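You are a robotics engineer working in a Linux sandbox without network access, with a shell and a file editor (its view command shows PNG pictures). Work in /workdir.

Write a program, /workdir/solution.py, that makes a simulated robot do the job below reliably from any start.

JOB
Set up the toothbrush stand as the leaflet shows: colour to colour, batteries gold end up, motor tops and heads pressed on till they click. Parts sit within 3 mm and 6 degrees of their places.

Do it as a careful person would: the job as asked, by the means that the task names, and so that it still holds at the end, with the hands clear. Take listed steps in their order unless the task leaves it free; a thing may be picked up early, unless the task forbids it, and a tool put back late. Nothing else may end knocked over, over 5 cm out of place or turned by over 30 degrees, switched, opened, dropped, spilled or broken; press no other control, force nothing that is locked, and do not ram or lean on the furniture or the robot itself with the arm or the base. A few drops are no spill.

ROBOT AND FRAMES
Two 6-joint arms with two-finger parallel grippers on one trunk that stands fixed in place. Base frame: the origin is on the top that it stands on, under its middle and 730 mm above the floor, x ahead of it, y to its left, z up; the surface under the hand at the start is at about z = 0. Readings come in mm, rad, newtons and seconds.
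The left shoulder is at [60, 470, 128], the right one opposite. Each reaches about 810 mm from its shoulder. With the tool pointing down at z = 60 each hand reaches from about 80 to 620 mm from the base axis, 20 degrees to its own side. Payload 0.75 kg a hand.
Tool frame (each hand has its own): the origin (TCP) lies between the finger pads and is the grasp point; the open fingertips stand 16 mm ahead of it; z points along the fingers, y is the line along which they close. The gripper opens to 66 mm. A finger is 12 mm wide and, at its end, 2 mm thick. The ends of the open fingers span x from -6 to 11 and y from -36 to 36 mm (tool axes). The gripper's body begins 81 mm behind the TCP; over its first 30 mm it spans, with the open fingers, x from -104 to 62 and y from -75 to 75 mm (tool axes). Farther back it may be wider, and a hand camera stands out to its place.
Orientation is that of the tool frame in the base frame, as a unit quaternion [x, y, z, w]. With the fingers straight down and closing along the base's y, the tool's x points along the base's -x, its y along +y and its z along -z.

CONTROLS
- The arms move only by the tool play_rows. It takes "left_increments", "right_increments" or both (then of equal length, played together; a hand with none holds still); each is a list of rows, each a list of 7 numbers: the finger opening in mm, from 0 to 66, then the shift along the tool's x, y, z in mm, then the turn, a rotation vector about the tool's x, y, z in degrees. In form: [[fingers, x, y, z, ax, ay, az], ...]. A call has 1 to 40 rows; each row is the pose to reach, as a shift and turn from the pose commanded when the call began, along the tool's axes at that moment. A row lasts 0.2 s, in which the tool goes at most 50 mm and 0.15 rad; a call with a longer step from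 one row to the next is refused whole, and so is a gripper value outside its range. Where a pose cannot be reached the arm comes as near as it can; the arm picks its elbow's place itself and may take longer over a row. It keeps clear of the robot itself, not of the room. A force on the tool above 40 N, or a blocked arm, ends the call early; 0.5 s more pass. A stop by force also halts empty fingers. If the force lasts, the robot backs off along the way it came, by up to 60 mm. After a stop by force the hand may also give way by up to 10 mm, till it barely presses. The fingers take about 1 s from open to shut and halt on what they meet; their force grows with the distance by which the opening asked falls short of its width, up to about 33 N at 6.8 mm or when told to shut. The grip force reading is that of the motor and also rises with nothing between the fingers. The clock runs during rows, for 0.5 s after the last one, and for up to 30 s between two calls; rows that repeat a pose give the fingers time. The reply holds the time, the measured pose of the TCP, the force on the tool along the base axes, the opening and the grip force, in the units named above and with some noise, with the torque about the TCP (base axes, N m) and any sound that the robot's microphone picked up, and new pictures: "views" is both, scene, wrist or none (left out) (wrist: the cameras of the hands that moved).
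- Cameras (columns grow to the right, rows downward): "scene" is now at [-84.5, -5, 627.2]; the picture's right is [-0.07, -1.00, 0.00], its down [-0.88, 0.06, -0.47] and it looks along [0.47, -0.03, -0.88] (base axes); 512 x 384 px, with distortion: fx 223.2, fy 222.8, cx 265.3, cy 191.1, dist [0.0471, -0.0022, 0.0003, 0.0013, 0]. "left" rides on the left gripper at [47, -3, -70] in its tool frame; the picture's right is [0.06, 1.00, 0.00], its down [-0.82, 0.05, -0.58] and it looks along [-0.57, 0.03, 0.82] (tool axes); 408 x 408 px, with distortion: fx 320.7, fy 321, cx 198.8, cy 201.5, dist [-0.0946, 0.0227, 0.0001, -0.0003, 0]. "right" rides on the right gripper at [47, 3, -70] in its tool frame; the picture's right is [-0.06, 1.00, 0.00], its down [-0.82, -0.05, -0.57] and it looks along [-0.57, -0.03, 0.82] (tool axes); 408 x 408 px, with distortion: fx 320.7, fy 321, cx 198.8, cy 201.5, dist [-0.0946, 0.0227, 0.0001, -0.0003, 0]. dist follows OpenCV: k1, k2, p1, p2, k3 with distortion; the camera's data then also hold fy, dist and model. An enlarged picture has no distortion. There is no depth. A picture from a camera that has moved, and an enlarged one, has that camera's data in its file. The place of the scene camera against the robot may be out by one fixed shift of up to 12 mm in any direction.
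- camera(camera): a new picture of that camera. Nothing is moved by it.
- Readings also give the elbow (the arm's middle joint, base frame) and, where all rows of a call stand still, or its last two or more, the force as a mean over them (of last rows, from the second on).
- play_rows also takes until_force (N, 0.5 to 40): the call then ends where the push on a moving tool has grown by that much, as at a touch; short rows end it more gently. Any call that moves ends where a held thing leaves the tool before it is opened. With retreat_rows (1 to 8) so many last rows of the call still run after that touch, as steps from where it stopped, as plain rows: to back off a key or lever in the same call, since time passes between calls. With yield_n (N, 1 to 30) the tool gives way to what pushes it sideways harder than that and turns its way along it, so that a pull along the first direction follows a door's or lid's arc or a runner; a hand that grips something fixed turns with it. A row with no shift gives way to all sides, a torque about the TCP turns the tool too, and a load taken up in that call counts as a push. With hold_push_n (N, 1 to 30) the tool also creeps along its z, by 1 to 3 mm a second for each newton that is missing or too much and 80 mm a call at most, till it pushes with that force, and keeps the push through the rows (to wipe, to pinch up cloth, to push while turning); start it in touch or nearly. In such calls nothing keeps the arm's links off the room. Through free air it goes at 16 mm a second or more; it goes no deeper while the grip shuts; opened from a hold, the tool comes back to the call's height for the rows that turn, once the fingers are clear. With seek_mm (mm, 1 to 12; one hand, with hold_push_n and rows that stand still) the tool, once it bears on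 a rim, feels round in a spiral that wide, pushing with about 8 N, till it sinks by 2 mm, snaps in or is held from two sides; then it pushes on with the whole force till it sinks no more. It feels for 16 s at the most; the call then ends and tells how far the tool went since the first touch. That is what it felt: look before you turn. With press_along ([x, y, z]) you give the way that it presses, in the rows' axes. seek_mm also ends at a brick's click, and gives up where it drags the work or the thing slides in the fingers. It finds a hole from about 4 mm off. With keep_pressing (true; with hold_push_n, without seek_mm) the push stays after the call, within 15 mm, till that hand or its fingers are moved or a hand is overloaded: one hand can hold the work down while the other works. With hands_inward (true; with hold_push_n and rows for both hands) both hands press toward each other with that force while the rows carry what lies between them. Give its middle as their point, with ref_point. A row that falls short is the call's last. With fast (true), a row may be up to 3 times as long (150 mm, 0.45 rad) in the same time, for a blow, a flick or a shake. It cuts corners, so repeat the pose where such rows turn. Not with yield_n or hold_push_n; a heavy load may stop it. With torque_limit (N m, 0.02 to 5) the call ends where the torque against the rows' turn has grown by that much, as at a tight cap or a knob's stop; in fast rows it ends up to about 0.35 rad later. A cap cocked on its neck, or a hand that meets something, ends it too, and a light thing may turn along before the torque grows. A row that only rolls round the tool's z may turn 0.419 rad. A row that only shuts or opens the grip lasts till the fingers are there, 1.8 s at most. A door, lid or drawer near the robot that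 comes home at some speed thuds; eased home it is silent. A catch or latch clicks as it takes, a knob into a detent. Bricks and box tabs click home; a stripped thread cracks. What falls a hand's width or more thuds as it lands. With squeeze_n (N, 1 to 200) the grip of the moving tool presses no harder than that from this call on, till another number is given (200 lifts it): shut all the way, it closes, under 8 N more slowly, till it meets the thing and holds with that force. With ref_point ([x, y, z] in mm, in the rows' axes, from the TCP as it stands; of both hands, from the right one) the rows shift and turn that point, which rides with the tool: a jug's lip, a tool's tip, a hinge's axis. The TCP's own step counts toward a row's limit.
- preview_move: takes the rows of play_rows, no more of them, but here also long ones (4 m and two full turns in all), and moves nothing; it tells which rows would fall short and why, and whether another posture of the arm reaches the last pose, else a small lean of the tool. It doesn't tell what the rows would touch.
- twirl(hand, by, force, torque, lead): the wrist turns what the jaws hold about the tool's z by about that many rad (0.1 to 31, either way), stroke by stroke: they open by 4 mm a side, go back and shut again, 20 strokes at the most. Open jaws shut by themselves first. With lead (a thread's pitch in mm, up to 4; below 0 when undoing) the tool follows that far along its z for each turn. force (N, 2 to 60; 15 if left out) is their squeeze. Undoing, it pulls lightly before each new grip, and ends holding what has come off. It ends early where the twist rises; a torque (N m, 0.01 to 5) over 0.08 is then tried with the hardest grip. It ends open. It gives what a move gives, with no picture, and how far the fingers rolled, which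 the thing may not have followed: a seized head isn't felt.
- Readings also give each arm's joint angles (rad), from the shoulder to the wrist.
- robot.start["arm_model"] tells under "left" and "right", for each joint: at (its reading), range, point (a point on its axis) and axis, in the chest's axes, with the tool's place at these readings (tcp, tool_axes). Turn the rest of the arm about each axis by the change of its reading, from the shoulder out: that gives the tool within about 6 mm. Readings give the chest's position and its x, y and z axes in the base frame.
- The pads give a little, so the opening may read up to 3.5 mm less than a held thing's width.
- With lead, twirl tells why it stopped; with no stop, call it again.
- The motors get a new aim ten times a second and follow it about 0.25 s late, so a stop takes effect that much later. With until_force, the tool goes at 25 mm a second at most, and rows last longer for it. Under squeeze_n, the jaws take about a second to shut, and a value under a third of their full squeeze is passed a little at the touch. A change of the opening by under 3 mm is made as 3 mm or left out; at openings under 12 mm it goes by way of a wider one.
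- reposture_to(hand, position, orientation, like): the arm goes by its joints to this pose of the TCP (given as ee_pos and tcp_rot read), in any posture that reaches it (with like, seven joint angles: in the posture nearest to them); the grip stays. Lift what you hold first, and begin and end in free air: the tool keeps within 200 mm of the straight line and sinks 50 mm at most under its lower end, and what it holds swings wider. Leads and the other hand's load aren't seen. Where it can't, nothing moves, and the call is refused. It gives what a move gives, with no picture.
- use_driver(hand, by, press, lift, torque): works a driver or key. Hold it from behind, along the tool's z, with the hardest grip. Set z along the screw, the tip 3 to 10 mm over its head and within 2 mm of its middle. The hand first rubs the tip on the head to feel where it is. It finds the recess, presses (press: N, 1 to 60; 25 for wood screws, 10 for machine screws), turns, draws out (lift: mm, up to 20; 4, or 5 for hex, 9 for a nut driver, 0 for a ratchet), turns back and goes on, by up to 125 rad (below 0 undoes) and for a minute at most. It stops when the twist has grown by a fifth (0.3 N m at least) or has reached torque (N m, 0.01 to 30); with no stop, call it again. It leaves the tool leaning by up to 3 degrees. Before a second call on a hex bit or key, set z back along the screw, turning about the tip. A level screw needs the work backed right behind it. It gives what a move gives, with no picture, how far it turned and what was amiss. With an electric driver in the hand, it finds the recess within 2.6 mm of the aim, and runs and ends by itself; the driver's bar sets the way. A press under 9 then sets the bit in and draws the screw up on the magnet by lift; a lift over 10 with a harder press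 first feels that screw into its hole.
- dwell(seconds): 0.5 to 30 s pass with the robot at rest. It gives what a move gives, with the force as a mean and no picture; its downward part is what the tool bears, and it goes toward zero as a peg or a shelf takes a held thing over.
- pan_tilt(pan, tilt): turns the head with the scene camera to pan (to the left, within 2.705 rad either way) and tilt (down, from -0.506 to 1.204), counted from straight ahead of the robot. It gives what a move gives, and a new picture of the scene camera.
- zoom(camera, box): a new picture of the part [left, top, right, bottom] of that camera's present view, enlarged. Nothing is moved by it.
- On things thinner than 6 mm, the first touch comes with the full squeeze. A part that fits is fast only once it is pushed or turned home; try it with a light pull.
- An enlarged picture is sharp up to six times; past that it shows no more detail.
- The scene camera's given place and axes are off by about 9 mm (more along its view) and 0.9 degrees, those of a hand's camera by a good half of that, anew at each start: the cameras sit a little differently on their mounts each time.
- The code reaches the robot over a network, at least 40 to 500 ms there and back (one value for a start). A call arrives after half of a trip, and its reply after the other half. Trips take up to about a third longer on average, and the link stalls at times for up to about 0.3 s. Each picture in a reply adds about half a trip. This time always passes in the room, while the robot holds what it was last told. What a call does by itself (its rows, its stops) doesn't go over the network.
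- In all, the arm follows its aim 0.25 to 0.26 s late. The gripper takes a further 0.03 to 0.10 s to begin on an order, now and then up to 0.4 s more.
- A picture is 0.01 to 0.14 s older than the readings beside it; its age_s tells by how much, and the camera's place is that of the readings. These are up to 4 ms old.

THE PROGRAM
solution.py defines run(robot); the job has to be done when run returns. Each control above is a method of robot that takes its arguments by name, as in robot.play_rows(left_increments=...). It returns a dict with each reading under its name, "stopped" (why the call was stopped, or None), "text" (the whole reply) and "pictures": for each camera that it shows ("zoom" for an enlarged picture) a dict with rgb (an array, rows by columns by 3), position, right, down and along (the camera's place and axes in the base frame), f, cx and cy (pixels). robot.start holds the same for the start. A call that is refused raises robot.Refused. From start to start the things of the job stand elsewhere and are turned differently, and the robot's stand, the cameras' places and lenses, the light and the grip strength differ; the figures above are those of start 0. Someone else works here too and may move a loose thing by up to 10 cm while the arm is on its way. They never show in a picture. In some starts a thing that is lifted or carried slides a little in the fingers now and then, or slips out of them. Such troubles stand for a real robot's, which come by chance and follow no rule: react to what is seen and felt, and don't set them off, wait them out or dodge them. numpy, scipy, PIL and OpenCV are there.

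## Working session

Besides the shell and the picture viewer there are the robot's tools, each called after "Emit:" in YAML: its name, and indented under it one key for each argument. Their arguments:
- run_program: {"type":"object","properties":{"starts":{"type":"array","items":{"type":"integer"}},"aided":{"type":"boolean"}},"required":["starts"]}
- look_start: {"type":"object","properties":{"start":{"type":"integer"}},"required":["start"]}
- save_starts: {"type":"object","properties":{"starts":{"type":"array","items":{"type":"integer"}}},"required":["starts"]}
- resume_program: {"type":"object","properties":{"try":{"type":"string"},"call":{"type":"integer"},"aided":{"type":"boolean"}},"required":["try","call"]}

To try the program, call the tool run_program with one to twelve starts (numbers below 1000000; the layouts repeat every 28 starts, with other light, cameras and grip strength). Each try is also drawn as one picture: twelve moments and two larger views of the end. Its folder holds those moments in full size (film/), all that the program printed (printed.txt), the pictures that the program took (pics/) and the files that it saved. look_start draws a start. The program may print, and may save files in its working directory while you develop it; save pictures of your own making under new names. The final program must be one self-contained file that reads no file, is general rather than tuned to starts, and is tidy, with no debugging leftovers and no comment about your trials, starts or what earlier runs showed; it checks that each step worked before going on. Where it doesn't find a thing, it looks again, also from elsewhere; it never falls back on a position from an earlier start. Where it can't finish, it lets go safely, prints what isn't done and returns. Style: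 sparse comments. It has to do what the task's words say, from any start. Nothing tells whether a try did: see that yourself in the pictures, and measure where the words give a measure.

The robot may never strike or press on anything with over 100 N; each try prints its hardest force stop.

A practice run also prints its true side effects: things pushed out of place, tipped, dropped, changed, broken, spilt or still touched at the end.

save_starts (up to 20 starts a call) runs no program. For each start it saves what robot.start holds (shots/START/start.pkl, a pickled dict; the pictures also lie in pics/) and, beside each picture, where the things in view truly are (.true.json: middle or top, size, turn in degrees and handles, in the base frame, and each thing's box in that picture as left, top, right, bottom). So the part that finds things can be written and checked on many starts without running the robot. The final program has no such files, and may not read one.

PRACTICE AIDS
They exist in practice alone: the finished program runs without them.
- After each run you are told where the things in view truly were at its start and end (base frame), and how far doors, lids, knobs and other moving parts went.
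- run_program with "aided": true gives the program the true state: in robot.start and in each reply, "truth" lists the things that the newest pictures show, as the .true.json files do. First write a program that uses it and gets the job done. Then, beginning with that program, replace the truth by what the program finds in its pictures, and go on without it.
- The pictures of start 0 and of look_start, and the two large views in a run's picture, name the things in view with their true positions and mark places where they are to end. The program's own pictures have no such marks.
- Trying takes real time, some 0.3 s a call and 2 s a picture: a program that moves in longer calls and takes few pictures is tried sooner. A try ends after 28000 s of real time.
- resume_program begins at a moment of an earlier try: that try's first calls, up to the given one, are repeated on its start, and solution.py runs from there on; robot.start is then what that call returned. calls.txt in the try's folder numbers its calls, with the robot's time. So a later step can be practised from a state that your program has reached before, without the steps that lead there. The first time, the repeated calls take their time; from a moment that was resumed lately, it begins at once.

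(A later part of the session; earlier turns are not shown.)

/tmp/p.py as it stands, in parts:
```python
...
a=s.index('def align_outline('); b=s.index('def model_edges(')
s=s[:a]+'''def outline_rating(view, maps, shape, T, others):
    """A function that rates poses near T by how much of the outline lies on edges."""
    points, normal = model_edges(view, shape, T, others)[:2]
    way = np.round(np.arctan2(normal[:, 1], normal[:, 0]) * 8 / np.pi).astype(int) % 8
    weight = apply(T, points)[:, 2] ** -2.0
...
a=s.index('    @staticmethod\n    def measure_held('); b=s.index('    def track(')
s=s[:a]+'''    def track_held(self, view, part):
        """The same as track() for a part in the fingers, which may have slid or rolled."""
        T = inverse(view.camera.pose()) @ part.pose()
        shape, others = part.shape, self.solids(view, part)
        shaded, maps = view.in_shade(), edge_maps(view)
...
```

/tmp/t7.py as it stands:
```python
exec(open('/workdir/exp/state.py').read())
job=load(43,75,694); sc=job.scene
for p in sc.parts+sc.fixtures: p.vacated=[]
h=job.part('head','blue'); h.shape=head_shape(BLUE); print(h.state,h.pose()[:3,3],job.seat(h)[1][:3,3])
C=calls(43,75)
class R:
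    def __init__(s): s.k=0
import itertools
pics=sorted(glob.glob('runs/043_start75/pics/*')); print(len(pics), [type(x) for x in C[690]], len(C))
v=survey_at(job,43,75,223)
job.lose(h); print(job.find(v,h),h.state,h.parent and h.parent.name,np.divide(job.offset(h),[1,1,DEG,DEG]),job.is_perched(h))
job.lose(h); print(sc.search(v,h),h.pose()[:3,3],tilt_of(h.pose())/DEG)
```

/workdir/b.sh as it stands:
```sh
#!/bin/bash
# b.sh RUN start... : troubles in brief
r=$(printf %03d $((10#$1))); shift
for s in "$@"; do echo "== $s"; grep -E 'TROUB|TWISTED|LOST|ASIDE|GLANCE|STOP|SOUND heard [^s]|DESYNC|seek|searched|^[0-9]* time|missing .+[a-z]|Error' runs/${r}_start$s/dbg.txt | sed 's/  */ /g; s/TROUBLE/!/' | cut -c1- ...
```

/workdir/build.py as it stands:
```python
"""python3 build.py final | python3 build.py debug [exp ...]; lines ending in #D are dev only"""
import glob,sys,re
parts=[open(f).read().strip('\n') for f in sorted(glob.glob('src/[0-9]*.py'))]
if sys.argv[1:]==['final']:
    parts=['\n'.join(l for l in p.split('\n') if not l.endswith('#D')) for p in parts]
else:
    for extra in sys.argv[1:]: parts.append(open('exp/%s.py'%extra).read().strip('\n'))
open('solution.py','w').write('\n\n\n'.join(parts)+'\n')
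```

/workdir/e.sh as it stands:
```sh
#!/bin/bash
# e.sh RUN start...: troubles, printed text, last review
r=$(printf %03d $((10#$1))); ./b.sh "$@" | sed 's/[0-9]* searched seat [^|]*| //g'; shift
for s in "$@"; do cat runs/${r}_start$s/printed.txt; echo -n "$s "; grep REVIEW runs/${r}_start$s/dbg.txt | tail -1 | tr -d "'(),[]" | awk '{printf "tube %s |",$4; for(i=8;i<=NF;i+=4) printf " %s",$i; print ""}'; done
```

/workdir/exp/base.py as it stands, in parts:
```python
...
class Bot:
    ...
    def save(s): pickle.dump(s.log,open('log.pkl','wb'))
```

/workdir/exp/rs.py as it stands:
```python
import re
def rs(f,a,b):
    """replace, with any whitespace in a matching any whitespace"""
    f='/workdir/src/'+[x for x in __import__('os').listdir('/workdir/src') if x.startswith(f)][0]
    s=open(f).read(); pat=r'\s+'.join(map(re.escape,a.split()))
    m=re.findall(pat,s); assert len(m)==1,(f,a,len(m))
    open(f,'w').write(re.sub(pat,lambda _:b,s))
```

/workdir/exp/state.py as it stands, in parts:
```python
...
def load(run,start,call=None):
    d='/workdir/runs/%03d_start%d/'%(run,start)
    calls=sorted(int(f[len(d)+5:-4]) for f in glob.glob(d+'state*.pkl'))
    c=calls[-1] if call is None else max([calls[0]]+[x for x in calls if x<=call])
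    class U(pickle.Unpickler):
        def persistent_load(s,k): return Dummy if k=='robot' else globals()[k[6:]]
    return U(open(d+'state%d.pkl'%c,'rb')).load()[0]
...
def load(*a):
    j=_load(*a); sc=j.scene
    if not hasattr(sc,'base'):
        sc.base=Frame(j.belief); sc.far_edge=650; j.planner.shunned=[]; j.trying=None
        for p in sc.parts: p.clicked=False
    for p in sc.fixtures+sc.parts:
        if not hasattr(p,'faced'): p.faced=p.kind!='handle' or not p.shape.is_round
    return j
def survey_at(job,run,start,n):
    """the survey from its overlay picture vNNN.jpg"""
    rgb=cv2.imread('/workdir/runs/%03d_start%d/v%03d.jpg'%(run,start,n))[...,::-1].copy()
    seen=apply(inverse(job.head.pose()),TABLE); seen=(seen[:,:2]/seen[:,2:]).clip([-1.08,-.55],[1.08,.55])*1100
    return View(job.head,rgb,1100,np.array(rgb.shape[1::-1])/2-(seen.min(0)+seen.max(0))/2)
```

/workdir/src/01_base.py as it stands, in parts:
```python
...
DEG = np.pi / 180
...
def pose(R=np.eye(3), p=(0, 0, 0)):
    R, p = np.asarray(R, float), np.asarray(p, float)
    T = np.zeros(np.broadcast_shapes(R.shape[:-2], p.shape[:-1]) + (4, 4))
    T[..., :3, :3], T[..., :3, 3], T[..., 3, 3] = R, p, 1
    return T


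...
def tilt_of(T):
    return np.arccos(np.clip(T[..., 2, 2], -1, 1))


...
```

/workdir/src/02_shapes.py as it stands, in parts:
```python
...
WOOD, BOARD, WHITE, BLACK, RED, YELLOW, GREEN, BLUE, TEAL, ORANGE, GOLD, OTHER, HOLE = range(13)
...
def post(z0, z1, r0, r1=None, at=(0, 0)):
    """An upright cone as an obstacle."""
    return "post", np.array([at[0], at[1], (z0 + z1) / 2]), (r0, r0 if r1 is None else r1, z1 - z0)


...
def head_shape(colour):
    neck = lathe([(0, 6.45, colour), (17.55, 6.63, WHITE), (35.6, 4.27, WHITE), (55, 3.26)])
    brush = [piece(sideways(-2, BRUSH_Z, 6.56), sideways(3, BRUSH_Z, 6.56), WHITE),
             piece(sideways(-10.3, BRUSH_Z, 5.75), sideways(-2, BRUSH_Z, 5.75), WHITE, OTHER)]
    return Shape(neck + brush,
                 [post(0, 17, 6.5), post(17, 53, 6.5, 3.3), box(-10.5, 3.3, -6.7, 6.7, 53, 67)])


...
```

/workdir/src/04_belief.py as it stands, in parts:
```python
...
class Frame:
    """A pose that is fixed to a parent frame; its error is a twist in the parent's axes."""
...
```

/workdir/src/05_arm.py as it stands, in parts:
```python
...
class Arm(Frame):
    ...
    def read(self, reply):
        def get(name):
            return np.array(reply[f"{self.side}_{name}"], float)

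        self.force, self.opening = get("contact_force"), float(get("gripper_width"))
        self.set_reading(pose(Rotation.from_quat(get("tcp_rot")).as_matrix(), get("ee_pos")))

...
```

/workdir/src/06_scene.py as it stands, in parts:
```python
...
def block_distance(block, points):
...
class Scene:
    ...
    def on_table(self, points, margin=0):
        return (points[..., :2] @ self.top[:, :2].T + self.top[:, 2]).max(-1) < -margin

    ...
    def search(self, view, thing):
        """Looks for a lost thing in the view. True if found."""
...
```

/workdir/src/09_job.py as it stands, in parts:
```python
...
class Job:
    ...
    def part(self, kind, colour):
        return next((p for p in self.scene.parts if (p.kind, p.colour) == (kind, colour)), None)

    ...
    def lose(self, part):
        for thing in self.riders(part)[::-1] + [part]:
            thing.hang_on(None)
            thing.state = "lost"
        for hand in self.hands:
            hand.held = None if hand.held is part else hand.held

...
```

```bash
cd /workdir && cat >> /tmp/t7.py <<'EOF'
DEBUG=1
job.lose(h); print(sc.search(v,h),h.pose()[:3,3],tilt_of(h.pose())/DEG)
job=load(43,75,694); sc=job.scene;h=job.part('head','blue'); h.shape=head_shape(BLUE); v=survey_at(job,43,75,223)
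job.lose(h); print(sc.search(v,h),h.pose()[:3,3],tilt_of(h.pose())/DEG)
EOF
python3 /tmp/t7.py | tail -42 | cut -c1-150
```

```text
loose [381.69 -69.82  22.8 ] [287.33 -53.52 138.09]
1376 [<class 'str'>, <class 'dict'>, <class 'dict'>] 1303
True loose blue top [0.42 3.41 0.77 1.06] True
True [-9.46 43.55  0.39] 3.007095728656504
    blue head [401. -73.  34.] tilt 0/1 found 0.75 agree 0.71 score 519 area 1167 gap 1.0 False
    blue head [384. -69.  58.] tilt 1/3 found 0.61 agree 0.60 score 459 area 1292 gap 11.2 False
    blue head [449. -83.  33.] tilt 0/0 found 0.24 agree -0.52 score -587 area 1041 gap -0.0 True
    blue head [  2. -13.  23.] tilt 52/39 found 0.16 agree -0.97 score 759 area 2545 gap -6.0 True
    blue head [ 6. -6.  9.] tilt 89/87 found 0.15 agree -0.81 score 572 area 3201 gap 0.2 True
    blue head [403. -74.  30.] tilt 46/44 found 0.74 agree 0.59 score 554 area 1111 gap 0.0 True
    blue head [-2. 41. 33.] tilt 34/27 found 0.48 agree 0.83 score 1222 area 1933 gap 1.9 True
    blue head [396. -71.  39.] tilt 16/52 found 0.66 agree 0.57 score 583 area 1272 gap 0.6 True
    blue head [403. -72.  30.] tilt 50/47 found 0.66 agree 0.55 score 531 area 1085 gap 0.0 False
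    blue head [401. -73.  34.] tilt 0/1 found 0.75 agree 0.71 score 519 area 1167 gap 1.0 True
    blue head [401. -73.  34.] tilt 0/1 found 0.73 agree 0.69 score 504 area 1166 gap 1.3 True
    blue head [394. -71.  46.] tilt 0/2 found 0.53 agree 0.63 score 380 area 1251 gap 0.0 True
    blue head [398. -72.  34.] tilt 1/2 found 0.61 agree 0.70 score 418 area 903 gap 0.7 False
    blue head [396. -71.  37.] tilt 2/4 found 0.72 agree 0.67 score 376 area 970 gap 3.8 False
    blue head [395. -73.  39.] tilt 1/2 found 0.67 agree 0.60 score 384 area 1011 gap 5.3 False
    blue head [401. -73.  34.] tilt 0/1 found 0.76 agree 0.70 score 511 area 1165 gap 0.8 False
    blue head [401. -73.  35.] tilt 0/1 found 0.76 agree 0.69 score 505 area 1169 gap 1.7 True
True [399.18 -72.35   0.59] 1.1154056779875792
    blue head [401. -73.  34.] tilt 0/1 found 0.76 agree 0.70 score 518 area 1172 gap 0.8 False
    blue head [383. -70.  59.] tilt 1/3 found 0.62 agree 0.59 score 467 area 1295 gap 11.9 False
    blue head [449. -83.  33.] tilt 0/0 found 0.26 agree -0.52 score -582 area 1041 gap -0.1 True
    blue head [-3. -0.  6.] tilt 89/78 found 0.04 agree -0.67 score 646 area 3180 gap -6.2 True
    blue head [404. -74.  29.] tilt 46/47 found 0.77 agree 0.58 score 533 area 1106 gap 0.0 True
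    blue head [-1. 41. 33.] tilt 34/26 found 0.48 agree 0.88 score 1246 area 1888 gap 1.7 True
    blue head [-12.   3.  -5.] tilt 52/73 found 0.14 agree -0.98 score 1048 area 2712 gap -20.1 True
    blue head [395. -71.  39.] tilt 16/49 found 0.63 agree 0.58 score 691 area 1274 gap 0.0 True
    blue head [400. -74.  26.] tilt 54/56 found 0.49 agree 0.23 score 201 area 926 gap -3.4 False
    blue head [401. -73.  34.] tilt 0/1 found 0.76 agree 0.70 score 518 area 1172 gap 0.8 True
    blue head [401. -73.  34.] tilt 0/1 found 0.73 agree 0.69 score 506 area 1173 gap 1.1 True
    blue head [394. -71.  47.] tilt 0/3 found 0.49 agree 0.67 score 380 area 1257 gap 0.0 True
    blue head [396. -72.  38.] tilt 1/3 found 0.67 agree 0.67 score 348 area 985 gap 4.7 False
    blue head [394. -73.  38.] tilt 1/2 found 0.68 agree 0.58 score 381 area 950 gap 4.9 False
    blue head [396. -73.  36.] tilt 2/2 found 0.68 agree 0.61 score 405 area 961 gap 2.7 False
    blue head [398. -74.  35.] tilt 0/2 found 0.64 agree 0.56 score 403 area 1059 gap 2.0 True
    blue head [401. -73.  35.] tilt 0/1 found 0.73 agree 0.70 score 510 area 1183 gap 1.8 True
True [399.28 -72.47   0.55] 1.3023209258109467
```

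```bash
cd /workdir && python3 - <<'EOF'
from PIL import Image
im=Image.open('/workdir/runs/043_start75/v223.jpg'); im.resize((1220,540)).save('/tmp/a.png')
EOF
```

```text
(no output)
```

View /tmp/a.png

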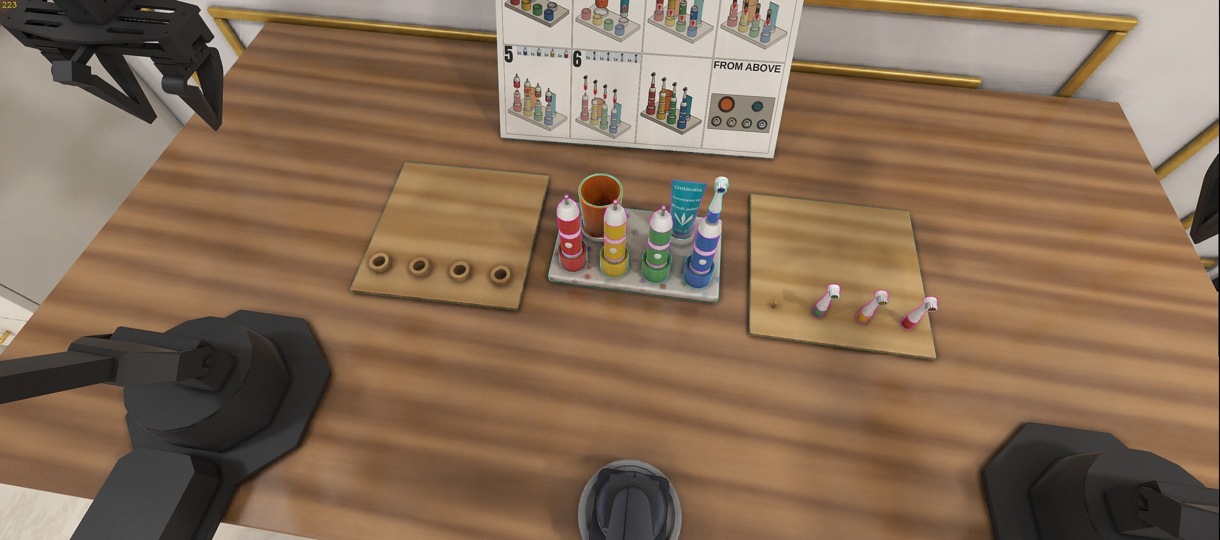

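```bash
cd /workdir && cat > /tmp/ed.py <<'EOF'
exec(open('exp/rs.py').read())
rs('08','''self.own = [post(0, z, r, at=arm.mount[:2, 3]) for arm in scene.arms
                    for z, r in ((30, 108), (190, 102))] + [post(0, 700, 58, at=(-20, 0))]
        self.shunned = []''','self.shunned = []')
rs('08','for block in self.own:','for block in self.scene.own:')
rs('08','for block in self.own]','for block in scene.own]')
rs('06','''self.base, self.top, self.far_edge = Frame(belief), None, np.inf''','''self.base, self.top, self.far_edge = Frame(belief), None, np.inf
        self.own = [post(0, z, r, at=arm.mount[:2, 3]) for arm in arms  # the robot's feet and mast
                    for z, r in ((30, 108), (190, 102))] + [post(0, 700, 58, at=(-20, 0))]''')
rs('06','''possible = self.on_table(spots, 0 if thing in self.parts else 60)''','''possible = self.on_table(spots, 0 if thing in self.parts else 60)
        possible &= np.min([block_distance(block, spots) for block in self.own], 0) > 0''')
EOF
python3 /tmp/ed.py && python3 lint.py && python3 build.py debug e8 && python3 -c "import solution"; sed -i "s/^    for p in sc.fixtures+sc.parts:$/    if not hasattr(sc,'own'): sc.own=j.planner.own\n    for p in sc.fixtures+sc.parts:\n        if not hasattr(p,'vacated'): p.vacated=[]/" exp/state.py; python3 /tmp/t7.py | head -4
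```

```text
2735 lines; comments 25 ; lengths >100: 0 >110: 0 >120: 0
unused arg rate _
unused arg slopes self
loose [381.69 -69.82  22.8 ] [287.33 -53.52 138.09]
1376 [<class 'str'>, <class 'dict'>, <class 'dict'>] 1303
True loose blue top [0.42 3.41 0.77 1.06] True
True [380.15 -71.75   5.74] 45.284101704705925
```

Emit:
run_program:
  starts: [75,86,88,89,90,91]

```text
start 75: the program ran to its end; ended at 1325 s after 764 calls; force stops 0; side effects: none; picture: runs/044_start75/film.png
truly, at the start (base frame, mm): red brush handle middle [336.0, 331.0, 47.0], turned 168.0 degrees; black brush battery middle [310.0, 256.0, 33.0], turned 107.0 degrees; yellow brush handle middle [369.0, 434.0, 13.0], turned 3.0 degrees; black brush battery middle [277.0, 289.0, 33.0], turned 159.0 degrees; green brush handle middle [246.0, 125.0, 13.0], turned 0.0 degrees; black brush battery middle [289.0, 338.0, 33.0], turned 177.0 degrees; blue brush handle middle [315.0, 379.0, 47.0], turned 128.0 degrees; black brush battery middle [371.0, 176.0, 33.0], turned 3.0 degrees; orange rinse beaker middle [416.0, 307.0, 46.0], turned 41.0 degrees; teal toothpaste tube middle [361.0, -355.0, 55.0], turned -139.0 degrees; red motor top middle [476.0, -217.0, 13.0], turned -24.0 degrees; red brush head middle [263.0, -311.0, 41.0], turned -90.0 degrees; yellow motor top middle [490.0, -118.0, 13.0], turned -126.0 degrees; yellow brush head middle [263.0, -257.0, 41.0], turned -90.0 degrees; green motor top middle [347.0, -109.0, 16.0], turned 56.0 degrees; green brush head middle [263.0, -203.0, 41.0], turned -90.0 degrees
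truly, at the end (base frame, mm): red brush handle middle [291.0, 111.0, 55.0], turned -90.0 degrees; black brush battery middle [291.0, -51.0, 83.0], turned 44.0 degrees; yellow brush handle middle [291.0, 57.0, 55.0], turned -90.0 degrees; black brush battery middle [291.0, 57.0, 83.0], turned 158.0 degrees; green brush handle middle [291.0, 3.0, 55.0], turned -89.0 degrees; black brush battery middle [291.0, 111.0, 83.0], turned 166.0 degrees; blue brush handle middle [291.0, -51.0, 55.0], turned -90.0 degrees; black brush battery middle [291.0, 3.0, 83.0], turned 7.0 degrees; orange rinse beaker middle [354.0, 83.0, 54.0], turned 30.0 degrees; teal toothpaste tube middle [353.0, -25.0, 71.0], turned -90.0 degrees; red motor top middle [291.0, 111.0, 124.0], turned 62.0 degrees; red brush head middle [289.0, 111.0, 171.0], turned -90.0 degrees; yellow motor top middle [291.0, 57.0, 124.0], turned -2.0 degrees; yellow brush head middle [290.0, 57.0, 171.0], turned -90.0 degrees; green motor top middle [291.0, 3.0, 124.0], turned 162.0 degrees; green brush head middle [290.0, 3.0, 171.0], turned -89.0 degrees

start 86: the program ran to its end; ended at 1302 s after 789 calls; force stops 0; side effects: none; picture: runs/044_start86/film.png
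truly, at the start (base frame, mm): red brush handle middle [313.0, 252.0, 47.0], turned 116.0 degrees; black brush battery middle [377.0, 329.0, 33.0], turned -142.0 degrees; yellow brush handle middle [273.0, 444.0, 13.0], turned -179.0 degrees; black brush battery middle [271.0, 293.0, 33.0], turned 81.0 degrees; green brush handle middle [429.0, 114.0, 13.0], turned 27.0 degrees; black brush battery middle [384.0, 382.0, 33.0], turned -26.0 degrees; blue brush handle middle [314.0, 324.0, 47.0], turned -45.0 degrees; black brush battery middle [236.0, 254.0, 33.0], turned 86.0 degrees; orange rinse beaker middle [432.0, 253.0, 46.0], turned -154.0 degrees; teal toothpaste tube middle [363.0, -235.0, 63.0], turned -165.0 degrees; red motor top middle [385.0, -327.0, 21.0], turned 175.0 degrees; red brush head middle [247.0, -310.0, 41.0], turned -94.0 degrees; yellow motor top middle [343.0, -302.0, 21.0], turned 64.0 degrees; yellow brush head middle [250.0, -256.0, 41.0], turned -94.0 degrees; green motor top middle [466.0, -109.0, 13.0], turned -170.0 degrees; green brush head middle [254.0, -202.0, 41.0], turned -94.0 degrees
truly, at the end (base frame, mm): red brush handle middle [291.0, 112.0, 55.0], turned -91.0 degrees; black brush battery middle [291.0, 2.0, 83.0], turned 75.0 degrees; yellow brush handle middle [291.0, 57.0, 55.0], turned -89.0 degrees; black brush battery middle [291.0, 57.0, 83.0], turned 85.0 degrees; green brush handle middle [291.0, 3.0, 55.0], turned -89.0 degrees; black brush battery middle [291.0, 112.0, 83.0], turned -34.0 degrees; blue brush handle middle [291.0, -51.0, 55.0], turned -92.0 degrees; orange rinse beaker middle [353.0, 83.0, 54.0], turned -154.0 degrees; teal toothpaste tube middle [353.0, -24.0, 71.0], turned -88.0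 degrees; red motor top middle [291.0, 112.0, 124.0], turned -109.0 degrees; red brush head middle [289.0, 111.0, 171.0], turned -88.0 degrees; yellow motor top middle [291.0, 57.0, 124.0], turned -157.0 degrees; yellow brush head middle [289.0, 57.0, 171.0], turned -86.0 degrees; green motor top middle [291.0, 3.0, 124.0], turned 59.0 degrees; green brush head middle [290.0, 3.0, 171.0], turned -88.0 degrees; blue motor top middle [291.0, -51.0, 124.0], turned -167.0 degrees

start 88: the program ran to its end; ended at 1386 s after 730 calls; force stops 0; side effects: none; picture: runs/044_start88/film.png
truly, at the start (base frame, mm): red brush handle middle [292.0, 374.0, 47.0], turned 73.0 degrees; black brush battery middle [290.0, 451.0, 33.0], turned 12.0 degrees; yellow brush handle middle [387.0, 553.0, 13.0], turned -4.0 degrees; black brush battery middle [206.0, 453.0, 33.0], turned 14.0 degrees; green brush handle middle [186.0, 324.0, 47.0], turned -57.0 degrees; black brush battery middle [198.0, 384.0, 33.0], turned -15.0 degrees; blue brush handle middle [351.0, 455.0, 47.0], turned 51.0 degrees; black brush battery middle [322.0, 282.0, 33.0], turned -16.0 degrees; orange rinse beaker middle [253.0, 308.0, 46.0], turned 14.0 degrees; teal toothpaste tube middle [332.0, -224.0, 63.0], turned 58.0 degrees; red motor top middle [432.0, -102.0, 13.0], turned 142.0 degrees; red brush head middle [199.0, -200.0, 41.0], turned -93.0 degrees; yellow motor top middle [450.0, -152.0, 13.0], turned 167.0 degrees; yellow brush head middle [202.0, -146.0, 41.0], turned -93.0 degrees; green motor top middle [319.0, -104.0, 21.0], turned -177.0 degrees; green brush head middle [205.0, -93.0, 41.0], turned -93.0 degrees
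truly, at the end (base frame, mm): red brush handle middle [241.0, 211.0, 55.0], turned -89.0 degrees; black brush battery middle [241.0, 211.0, 83.0], turned 12.0 degrees; yellow brush handle middle [241.0, 157.0, 55.0], turned -91.0 degrees; green brush handle middle [241.0, 103.0, 55.0], turned -89.0 degrees; blue brush handle middle [241.0, 49.0, 55.0], turned -89.0 degrees; black brush battery middle [241.0, 157.0, 83.0], turned -47.0 degrees; orange rinse beaker middle [303.0, 184.0, 54.0], turned 5.0 degrees; teal toothpaste tube middle [303.0, 76.0, 71.0], turned 90.0 degrees; red motor top middle [241.0, 211.0, 124.0], turned -110.0 degrees; red brush head middle [239.0, 211.0, 171.0], turned -89.0 degrees; yellow motor top middle [241.0, 157.0, 124.0], turned 10.0 degrees; yellow brush head middle [239.0, 157.0, 171.0], turned -90.0 degrees; green motor top middle [241.0, 103.0, 124.0], turned -69.0 degrees; green brush head middle [239.0, 103.0, 171.0], turned -89.0 degrees; blue motor top middle [241.0, 49.0, 124.0], turned -13.0 degrees; blue brush head middle [240.0, 49.0, 171.0], turned -90.0 degrees

start 89: the program ran to its end; ended at 1266 s after 788 calls; force stops 0; side effects: none; picture: runs/044_start89/film.png
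truly, at the start (base frame, mm): red brush handle middle [280.0, 213.0, 47.0], turned -90.0 degrees; black brush battery middle [310.0, 285.0, 33.0], turned 145.0 degrees; yellow brush handle middle [280.0, 321.0, 47.0], turned -90.0 degrees; black brush battery middle [329.0, 231.0, 33.0], turned -13.0 degrees; green brush handle middle [273.0, 97.0, 27.0], turned -20.0 degrees; black brush battery middle [255.0, 284.0, 33.0], turned 151.0 degrees; blue brush handle middle [352.0, 305.0, 47.0], turned -57.0 degrees; black brush battery middle [297.0, 149.0, 33.0], turned -14.0 degrees; orange rinse beaker middle [363.0, 158.0, 46.0], turned 21.0 degrees; teal toothpaste tube middle [311.0, -363.0, 63.0], turned -74.0 degrees; red motor top middle [359.0, -345.0, 21.0], turned 74.0 degrees; red brush head middle [213.0, -361.0, 41.0], turned -90.0 degrees; yellow motor top middle [447.0, -305.0, 13.0], turned 142.0 degrees; yellow brush head middle [213.0, -307.0, 41.0], turned -90.0 degrees; green motor top middle [305.0, -310.0, 21.0], turned -109.0 degrees; green brush head middle [213.0, -253.0, 41.0], turned -90.0 degrees
truly, at the end (base frame, mm): red brush handle middle [241.0, 61.0, 55.0], turned -90.0 degrees; black brush battery middle [241.0, 60.0, 83.0], turned 133.0 degrees; yellow brush handle middle [241.0, 7.0, 55.0], turned -88.0 degrees; black brush battery middle [241.0, -101.0, 83.0], turned -80.0 degrees; green brush handle middle [241.0, -47.0, 55.0], turned -91.0 degrees; blue brush handle middle [241.0, -101.0, 55.0], turned -92.0 degrees; black brush battery middle [241.0, -46.0, 83.0], turned -62.0 degrees; orange rinse beaker middle [304.0, 34.0, 54.0], turned 14.0 degrees; teal toothpaste tube middle [302.0, -74.0, 71.0], turned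 -90.0 degrees; red motor top middle [241.0, 61.0, 124.0], turned 99.0 degrees; red brush head middle [239.0, 61.0, 171.0], turned -89.0 degrees; yellow motor top middle [241.0, 7.0, 124.0], turned 63.0 degrees; yellow brush head middle [239.0, 7.0, 171.0], turned -88.0 degrees; green motor top middle [241.0, -47.0, 124.0], turned 7.0 degrees; green brush head middle [239.0, -46.0, 171.0], turned -93.0 degrees; blue motor top middle [241.0, -101.0, 124.0], turned -124.0 degrees

start 90: the program ran to its end; ended at 1421 s after 718 calls; force stops 0; side effects: none; picture: runs/044_start90/film.png
truly, at the start (base frame, mm): red brush handle middle [280.0, 313.0, 47.0], turned -90.0 degrees; black brush battery middle [232.0, 430.0, 33.0], turned -63.0 degrees; yellow brush handle middle [326.0, 498.0, 13.0], turned 173.0 degrees; black brush battery middle [351.0, 397.0, 33.0], turned -102.0 degrees; green brush handle middle [260.0, 235.0, 47.0], turned 28.0 degrees; black brush battery middle [283.0, 404.0, 33.0], turned -12.0 degrees; blue brush handle middle [280.0, 367.0, 47.0], turned -90.0 degrees; black brush battery middle [381.0, 253.0, 33.0], turned -174.0 degrees; orange rinse beaker middle [372.0, 329.0, 46.0], turned -99.0 degrees; teal toothpaste tube middle [162.0, -63.0, 55.0], turned -121.0 degrees; red motor top middle [391.0, -23.0, 13.0], turned -153.0 degrees; red brush head middle [222.0, -252.0, 41.0], turned -95.0 degrees; yellow motor top middle [455.0, -254.0, 13.0], turned 130.0 degrees; yellow brush head middle [227.0, -198.0, 41.0], turned -95.0 degrees; green motor top middle [309.0, -138.0, 21.0], turned -175.0 degrees; green brush head middle [232.0, -144.0, 41.0], turned -95.0 degrees
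truly, at the end (base frame, mm): red brush handle middle [241.0, 161.0, 55.0], turned -90.0 degrees; yellow brush handle middle [241.0, 107.0, 55.0], turned -90.0 degrees; black brush battery middle [241.0, 107.0, 83.0], turned -113.0 degrees; green brush handle middle [241.0, 53.0, 55.0], turned -90.0 degrees; black brush battery middle [241.0, 162.0, 83.0], turned -26.0 degrees; blue brush handle middle [241.0, -1.0, 55.0], turned -89.0 degrees; black brush battery middle [242.0, 53.0, 83.0], turned 173.0 degrees; orange rinse beaker middle [303.0, 133.0, 54.0], turned -113.0 degrees; teal toothpaste tube middle [303.0, 27.0, 71.0], turned -91.0 degrees; red motor top middle [241.0, 161.0, 124.0], turned -112.0 degrees; red brush head middle [240.0, 161.0, 171.0], turned -91.0 degrees; yellow motor top middle [241.0, 107.0, 124.0], turned -165.0 degrees; yellow brush head middle [239.0, 107.0, 171.0], turned -90.0 degrees; green motor top middle [241.0, 53.0, 124.0], turned -129.0 degrees; green brush head middle [239.0, 53.0, 171.0], turned -90.0 degrees; blue motor top middle [241.0, -1.0, 124.0], turned -134.0 degrees

start 91: the program ran to its end; ended at 1483 s after 725 calls; force stops 0; side effects: none; picture: runs/044_start91/film.png
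truly, at the start (base frame, mm): red brush handle middle [280.0, 213.0, 47.0], turned -90.0 degrees; black brush battery middle [243.0, 210.0, 33.0], turned 62.0 degrees; yellow brush handle middle [341.0, 328.0, 47.0], turned -30.0 degrees; black brush battery middle [263.0, 248.0, 33.0], turned 109.0 degrees; green brush handle middle [444.0, 314.0, 13.0], turned 87.0 degrees; black brush battery middle [227.0, 348.0, 33.0], turned 176.0 degrees; blue brush handle middle [284.0, 336.0, 47.0], turned -70.0 degrees; black brush battery middle [269.0, 120.0, 25.0], turned 82.0 degrees; orange rinse beaker middle [385.0, 180.0, 46.0], turned 137.0 degrees; teal toothpaste tube middle [285.0, -355.0, 63.0], turned -166.0 degrees; red motor top middle [342.0, -143.0, 13.0], turned 97.0 degrees; red brush head middle [213.0, -361.0, 41.0], turned -90.0 degrees; yellow motor top middle [359.0, -380.0, 21.0], turned -123.0 degrees; yellow brush head middle [213.0, -307.0, 41.0], turned -90.0 degrees; green motor top middle [381.0, -44.0, 13.0], turned 96.0 degrees; green brush head middle [213.0, -253.0, 41.0], turned -90.0 degrees
truly, at the end (base frame, mm): red brush handle middle [241.0, 61.0, 55.0], turned -91.0 degrees; yellow brush handle middle [241.0, 7.0, 55.0], turned -91.0 degrees; green brush handle middle [241.0, -47.0, 55.0], turned -89.0 degrees; blue brush handle middle [241.0, -101.0, 55.0], turned -88.0 degrees; orange rinse beaker middle [302.0, 34.0, 54.0], turned 124.0 degrees; teal toothpaste tube middle [302.0, -75.0, 71.0], turned 90.0 degrees; red motor top middle [241.0, 61.0, 124.0], turned -103.0 degrees; red brush head middle [239.0, 61.0, 171.0], turned -89.0 degrees; yellow motor top middle [241.0, 7.0, 124.0], turned -156.0 degrees;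 yellow brush head middle [240.0, 7.0, 171.0], turned -89.0 degrees; green motor top middle [241.0, -47.0, 124.0], turned -29.0 degrees; green brush head middle [240.0, -47.0, 171.0], turned -92.0 degrees; blue motor top middle [241.0, -101.0, 124.0], turned -141.0 degrees; blue brush head middle [240.0, -101.0, 171.0], turned -90.0 degrees; brush head board middle [285.0, -281.0, 11.0], turned -90.0 degrees; brush handle board middle [285.0, 240.0, 10.0], turned -90.0 degrees
```

```bash
cd /workdir && cp -r src src_bak13 && ls && ./e.sh 44 75 86 88 89 90 91 2>&1 | cut -c1-260 | head -80
```

```text
__pycache__
b.sh
build.py
e.sh
exp
h.sh
lint.py
mont.py
pics
r.sh
res.sh
roll.sh
runs
s.sh
shots
solution.py
src
src_bak10
src_bak11
src_bak12
src_bak13
src_bak8
src_bak9
st.py
start0
tr.sh
v.py
== 75
(+1) 764 time 995 | 
== 86
788 TWISTED red handle [1.5 4.6] [-1.4 1.3] | 789 time 1003 | 
== 88
38 GLANCE beaker 8 | 38 ! the beaker has been moved | 55 LOST beaker | 494 TWISTED tube [16.1] [-0.3] | 730 time 955 | 
== 89
258 ! the battery has gone | (+1) 787 TWISTED blue handle [-5.1 -1.4] [-1. 2.5] | 788 time 976 | 
== 90
(+1) 717 TWISTED red handle [3.9 2.2] [-0.2 -1.5] | 718 time 983 | 
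== 91
692 TWISTED red handle [1.9 5.1] [-1.8 1.5] | 709 TWISTED green handle [-2.2 -5. ] [ 0. -2.7] | 724 TWISTED blue handle [-3.8 -6.9] [ 2.4 -0.7] | 725 time 1002 | 
75 tube 0.7 | 0.2 -0.3 1.1 -0.1 -0.1 0.8 0.8 -0.5
86 tube 2.5 | 1.5 1.2 1.6 -1.6 4.6 2.6 1.0 -0.3
88 tube -0.2 | 1.1 -1.0 0.4 1.0 2.3 -0.2 0.6 -1.1
89 tube 0.2 | 0.4 0.5 -1.6 -5.1 1.7 2.2 -2.6 -1.4
90 tube -1.3 | 3.9 -0.5 -0.4 1.8 2.2 0.4 0.1 -0.2
91 tube 0.1 | 1.9 -0.8 -2.2 -4.3 5.1 1.1 -5.0 -6.6
```

```bash
cd /workdir; wc -l src/*.py; cat build.py; cat lint.py
```

```text
    96 src/01_base.py
   224 src/02_shapes.py
   325 src/03_vision.py
    78 src/04_belief.py
   129 src/05_arm.py
   566 src/06_scene.py
   222 src/07_hand.py
   388 src/08_plan.py
   732 src/09_job.py
  2760 total
"""python3 build.py final | python3 build.py debug [exp ...]; lines ending in #D are dev only"""
import glob,sys,re
parts=[open(f).read().strip('\n') for f in sorted(glob.glob('src/[0-9]*.py'))]
if sys.argv[1:]==['final']:
    parts=['\n'.join(l for l in p.split('\n') if not l.endswith('#D')) for p in parts]
else:
    for extra in sys.argv[1:]: parts.append(open('exp/%s.py'%extra).read().strip('\n'))
open('solution.py','w').write('\n\n\n'.join(parts)+'\n')
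import ast,re,collections,subprocess
subprocess.run(['python3','build.py','final'])
src=open('solution.py').read(); tree=ast.parse(src); L=src.split('\n')
print(len(L),'lines; comments',sum('#' in l for l in L),'; lengths >100:',sum(len(l)>100 for l in L),'>110:',sum(len(l)>110 for l in L),'>120:',sum(len(l)>120 for l in L))
for i,l in enumerate(L,1):
    if len(l)>110: print(i,len(l),l.strip()[:60])
    if l!=l.rstrip() or re.search(r'note\(|DEBUG|snap\(|checkpoint|traceback|pickle|open\(',l): print('!!',i,l)
loads=collections.Counter()
for n in ast.walk(tree):
    if isinstance(n,ast.Name) and isinstance(n.ctx,ast.Load): loads[n.id]+=1
    if isinstance(n,ast.Attribute) and isinstance(n.ctx,ast.Load): loads[n.attr]+=1
for n in ast.walk(tree):
    if isinstance(n,(ast.FunctionDef,ast.ClassDef)) and not loads[n.name] and not n.name.startswith('__'): print('unused def',n.name)
    if isinstance(n,ast.Attribute) and isinstance(n.ctx,ast.Store) and not loads[n.attr]: print('unused attr',n.attr)
    if isinstance(n,(ast.Import,ast.ImportFrom)):
        for a in n.names:
            if not loads[a.asname or a.name]: print('unused import',a.name)
    if isinstance(n,ast.FunctionDef):
        used={m.id for m in ast.walk(n) if isinstance(m,ast.Name) and isinstance(m.ctx,ast.Load)}
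        for m in ast.walk(n):
            if isinstance(m,ast.Name) and isinstance(m.ctx,ast.Store) and m.id not in used and m.id!='_': print('unused local',n.name,m.id,m.lineno)
        for a in n.args.args:
            if a.arg not in used: print('unused arg',n.name,a.arg)
for n in tree.body:
    if isinstance(n,ast.Assign):
        for m in ast.walk(n):
            if isinstance(m,ast.Name) and isinstance(m.ctx,ast.Store) and not loads[m.id]: print('unused global',m.id)
# defaults never overridden
calls=collections.defaultdict(list)
for n in ast.walk(tree):
    if isinstance(n,ast.Call): calls[getattr(n.func,'attr',getattr(n.func,'id',None))].append(n)
for n in ast.walk(tree):
    if isinstance(n,ast.FunctionDef) and n.args.defaults and n.name!='__init__':
        names=[a.arg for a in n.args.args if a.arg!='self']
        for k in range(len(names)-len(n.args.defaults),len(names)):
            if not any(len(c.args)>k or any(isinstance(a,ast.Starred) for a in c.args) or names[k] in [w.arg for w in c.keywords] for c in calls[n.name]): print('default never given',n.name,names[k])
```

```bash
cd /workdir && python3 lint.py && cp solution.py solution_final13.py && python3 -c "import ast;ast.parse(open('solution.py').read())" && grep -n "#" solution.py | head -60 && sed -n 1,100p solution.py
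```

```text
2735 lines; comments 25 ; lengths >100: 0 >110: 0 >120: 0
unused arg rate _
unused arg slopes self
97:# Solid models. A thing's z is its upright axis and its front is -x.
321:# Pictures. A colour is described by log(R/G), log(G/B) and the log of its brightness.
323:TINTS = [  # class, share of a usual picture, mean, standard deviations, their correlation
366:IN_SHADE = AGREEMENT.copy()  # under the hand, white and blue may look as dark as black
648:# The filter. Frames hang on each other, and each adds its errors to one covariance.
728:# Kinematics. Joints: waist, shoulder, elbow, forearm roll, wrist pitch, tool roll.
733:STRETCHED = 0.62  # with a straighter elbow than this, the force readings are of no use
736:LIMBS = {  # rough solids, by the frame of links() that they ride on
859:# The things on the table: finding them in a picture and following them.
862:PAD = np.array([3.5, 0, 12])  # where the fingers pinch, in the tool frame
947:        self.own = [post(0, z, r, at=arm.mount[:2, 3]) for arm in arms  # the robot's feet and mast
1424:# Moving a hand and taking pictures.
1427:STIFFNESS = np.array([87, 265, 227, 45, 75, 25]) * 1000.0  # of the joints, in N mm per rad
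1647:# Planning: grasps, places to set a part down on the way, and routes that keep clear.
1650:BODY = np.array(  # spheres (x, y, z, radius) round the rail, the cameras and the wrist
1656:GRASPS = {  # heights on the axis with their costs, how far the fingers pass the axis, squeeze
2036:# The job.
2045:PERCHING = (3, 5, 6.5, 7.5)  # pushes in N that stay short of the snap
2107:    # Looking
2267:    # Moving
2319:            if self.planner.hand_room(T, opening, [part]) < 2:  # the planned lean has room
2365:        keen = part.kind != "battery"  # its black end is hard to tell from the bore below
2429:        part.clicked |= bool(self.offset(part)[1] < 2.5)  # a click between two calls goes unheard
2486:        if abs(stroke) > DEG:  # borne down on, the handle does not turn along
2586:    # Deciding
"""Sets up the toothbrush stand: beaker and tube, handles, batteries, motor tops, heads.

Every thing has a solid model whose outline is fitted to the pictures. One Kalman filter holds
the poses of the things together with the errors of the cameras and of the arms' readings.
Lengths are in mm and angles in rad.
"""
import contextlib
import copy
import functools
import itertools

import cv2
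import numpy as np
from scipy.spatial import ConvexHull
from scipy.spatial.transform import Rotation

DEG = np.pi / 180
EX, EY, EZ = np.eye(3)


class Trouble(Exception):
    """A step did not work as planned."""


def unit(v):
    return v / np.maximum(np.linalg.norm(v, axis=-1, keepdims=True), 1e-12)


def turn(vector):
    return Rotation.from_rotvec(np.array(vector, float)).as_matrix()


def turn_of(R):
    return Rotation.from_matrix(R).as_rotvec()


def pose(R=np.eye(3), p=(0, 0, 0)):
    R, p = np.asarray(R, float), np.asarray(p, float)
    T = np.zeros(np.broadcast_shapes(R.shape[:-2], p.shape[:-1]) + (4, 4))
    T[..., :3, :3], T[..., :3, 3], T[..., 3, 3] = R, p, 1
    return T


def flat(x, y, yaw=0.0):
    return pose(turn(EZ * yaw), (x, y, 0))


def moved(T, by):
    return pose(T[..., :3, :3], T[..., :3, 3] + by)


def inverse(T):
    R = np.swapaxes(T[..., :3, :3], -1, -2)
    return pose(R, -(R @ T[..., :3, 3:])[..., 0])


def apply(T, points):
    return points @ np.swapaxes(T[..., :3, :3], -1, -2) + T[..., None, :3, 3]


def point(T, local):
    return T[..., :3, :3] @ np.asarray(local, float) + T[..., :3, 3]


def frame(z, x):
    """Rotation with the given z axis and with its x axis as near as may be to x."""
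    z, x = np.broadcast_arrays(unit(np.asarray(z, float)), x)
    y = unit(np.cross(z, x + [1e-7, 2e-7, 3e-7]))
    return np.stack([np.cross(y, z), y, z], -1)


def adjoint(T):
    """Maps a small shift and turn in T's axes to a twist in the axes of T's parent."""
    A = np.zeros((6, 6))
    A[:3, :3] = A[3:, 3:] = T[:3, :3]
    A[:3, 3:] = np.cross(T[:3, 3], T[:3, :3].T).T
    return A


def yaw_of(T):
    return np.arctan2(T[..., 1, 0], T[..., 0, 0])


def tilt_of(T):
    return np.arccos(np.clip(T[..., 2, 2], -1, 1))


def wrap(angle, period=2 * np.pi):
    return (angle + period / 2) % period - period / 2


def spread(shift, angle):
    """Standard deviations of a pose: three shifts in mm and three turns given in degrees."""
    return np.r_[np.broadcast_to(shift, 3), np.broadcast_to(angle, 3) * DEG]


# Solid models. A thing's z is its upright axis and its front is -x.

WOOD, BOARD, WHITE, BLACK, RED, YELLOW, GREEN, BLUE, TEAL, ORANGE, GOLD, OTHER, HOLE = range(13)
COLOURS = {"red": RED, "yellow": YELLOW, "green": GREEN, "blue": BLUE}
```

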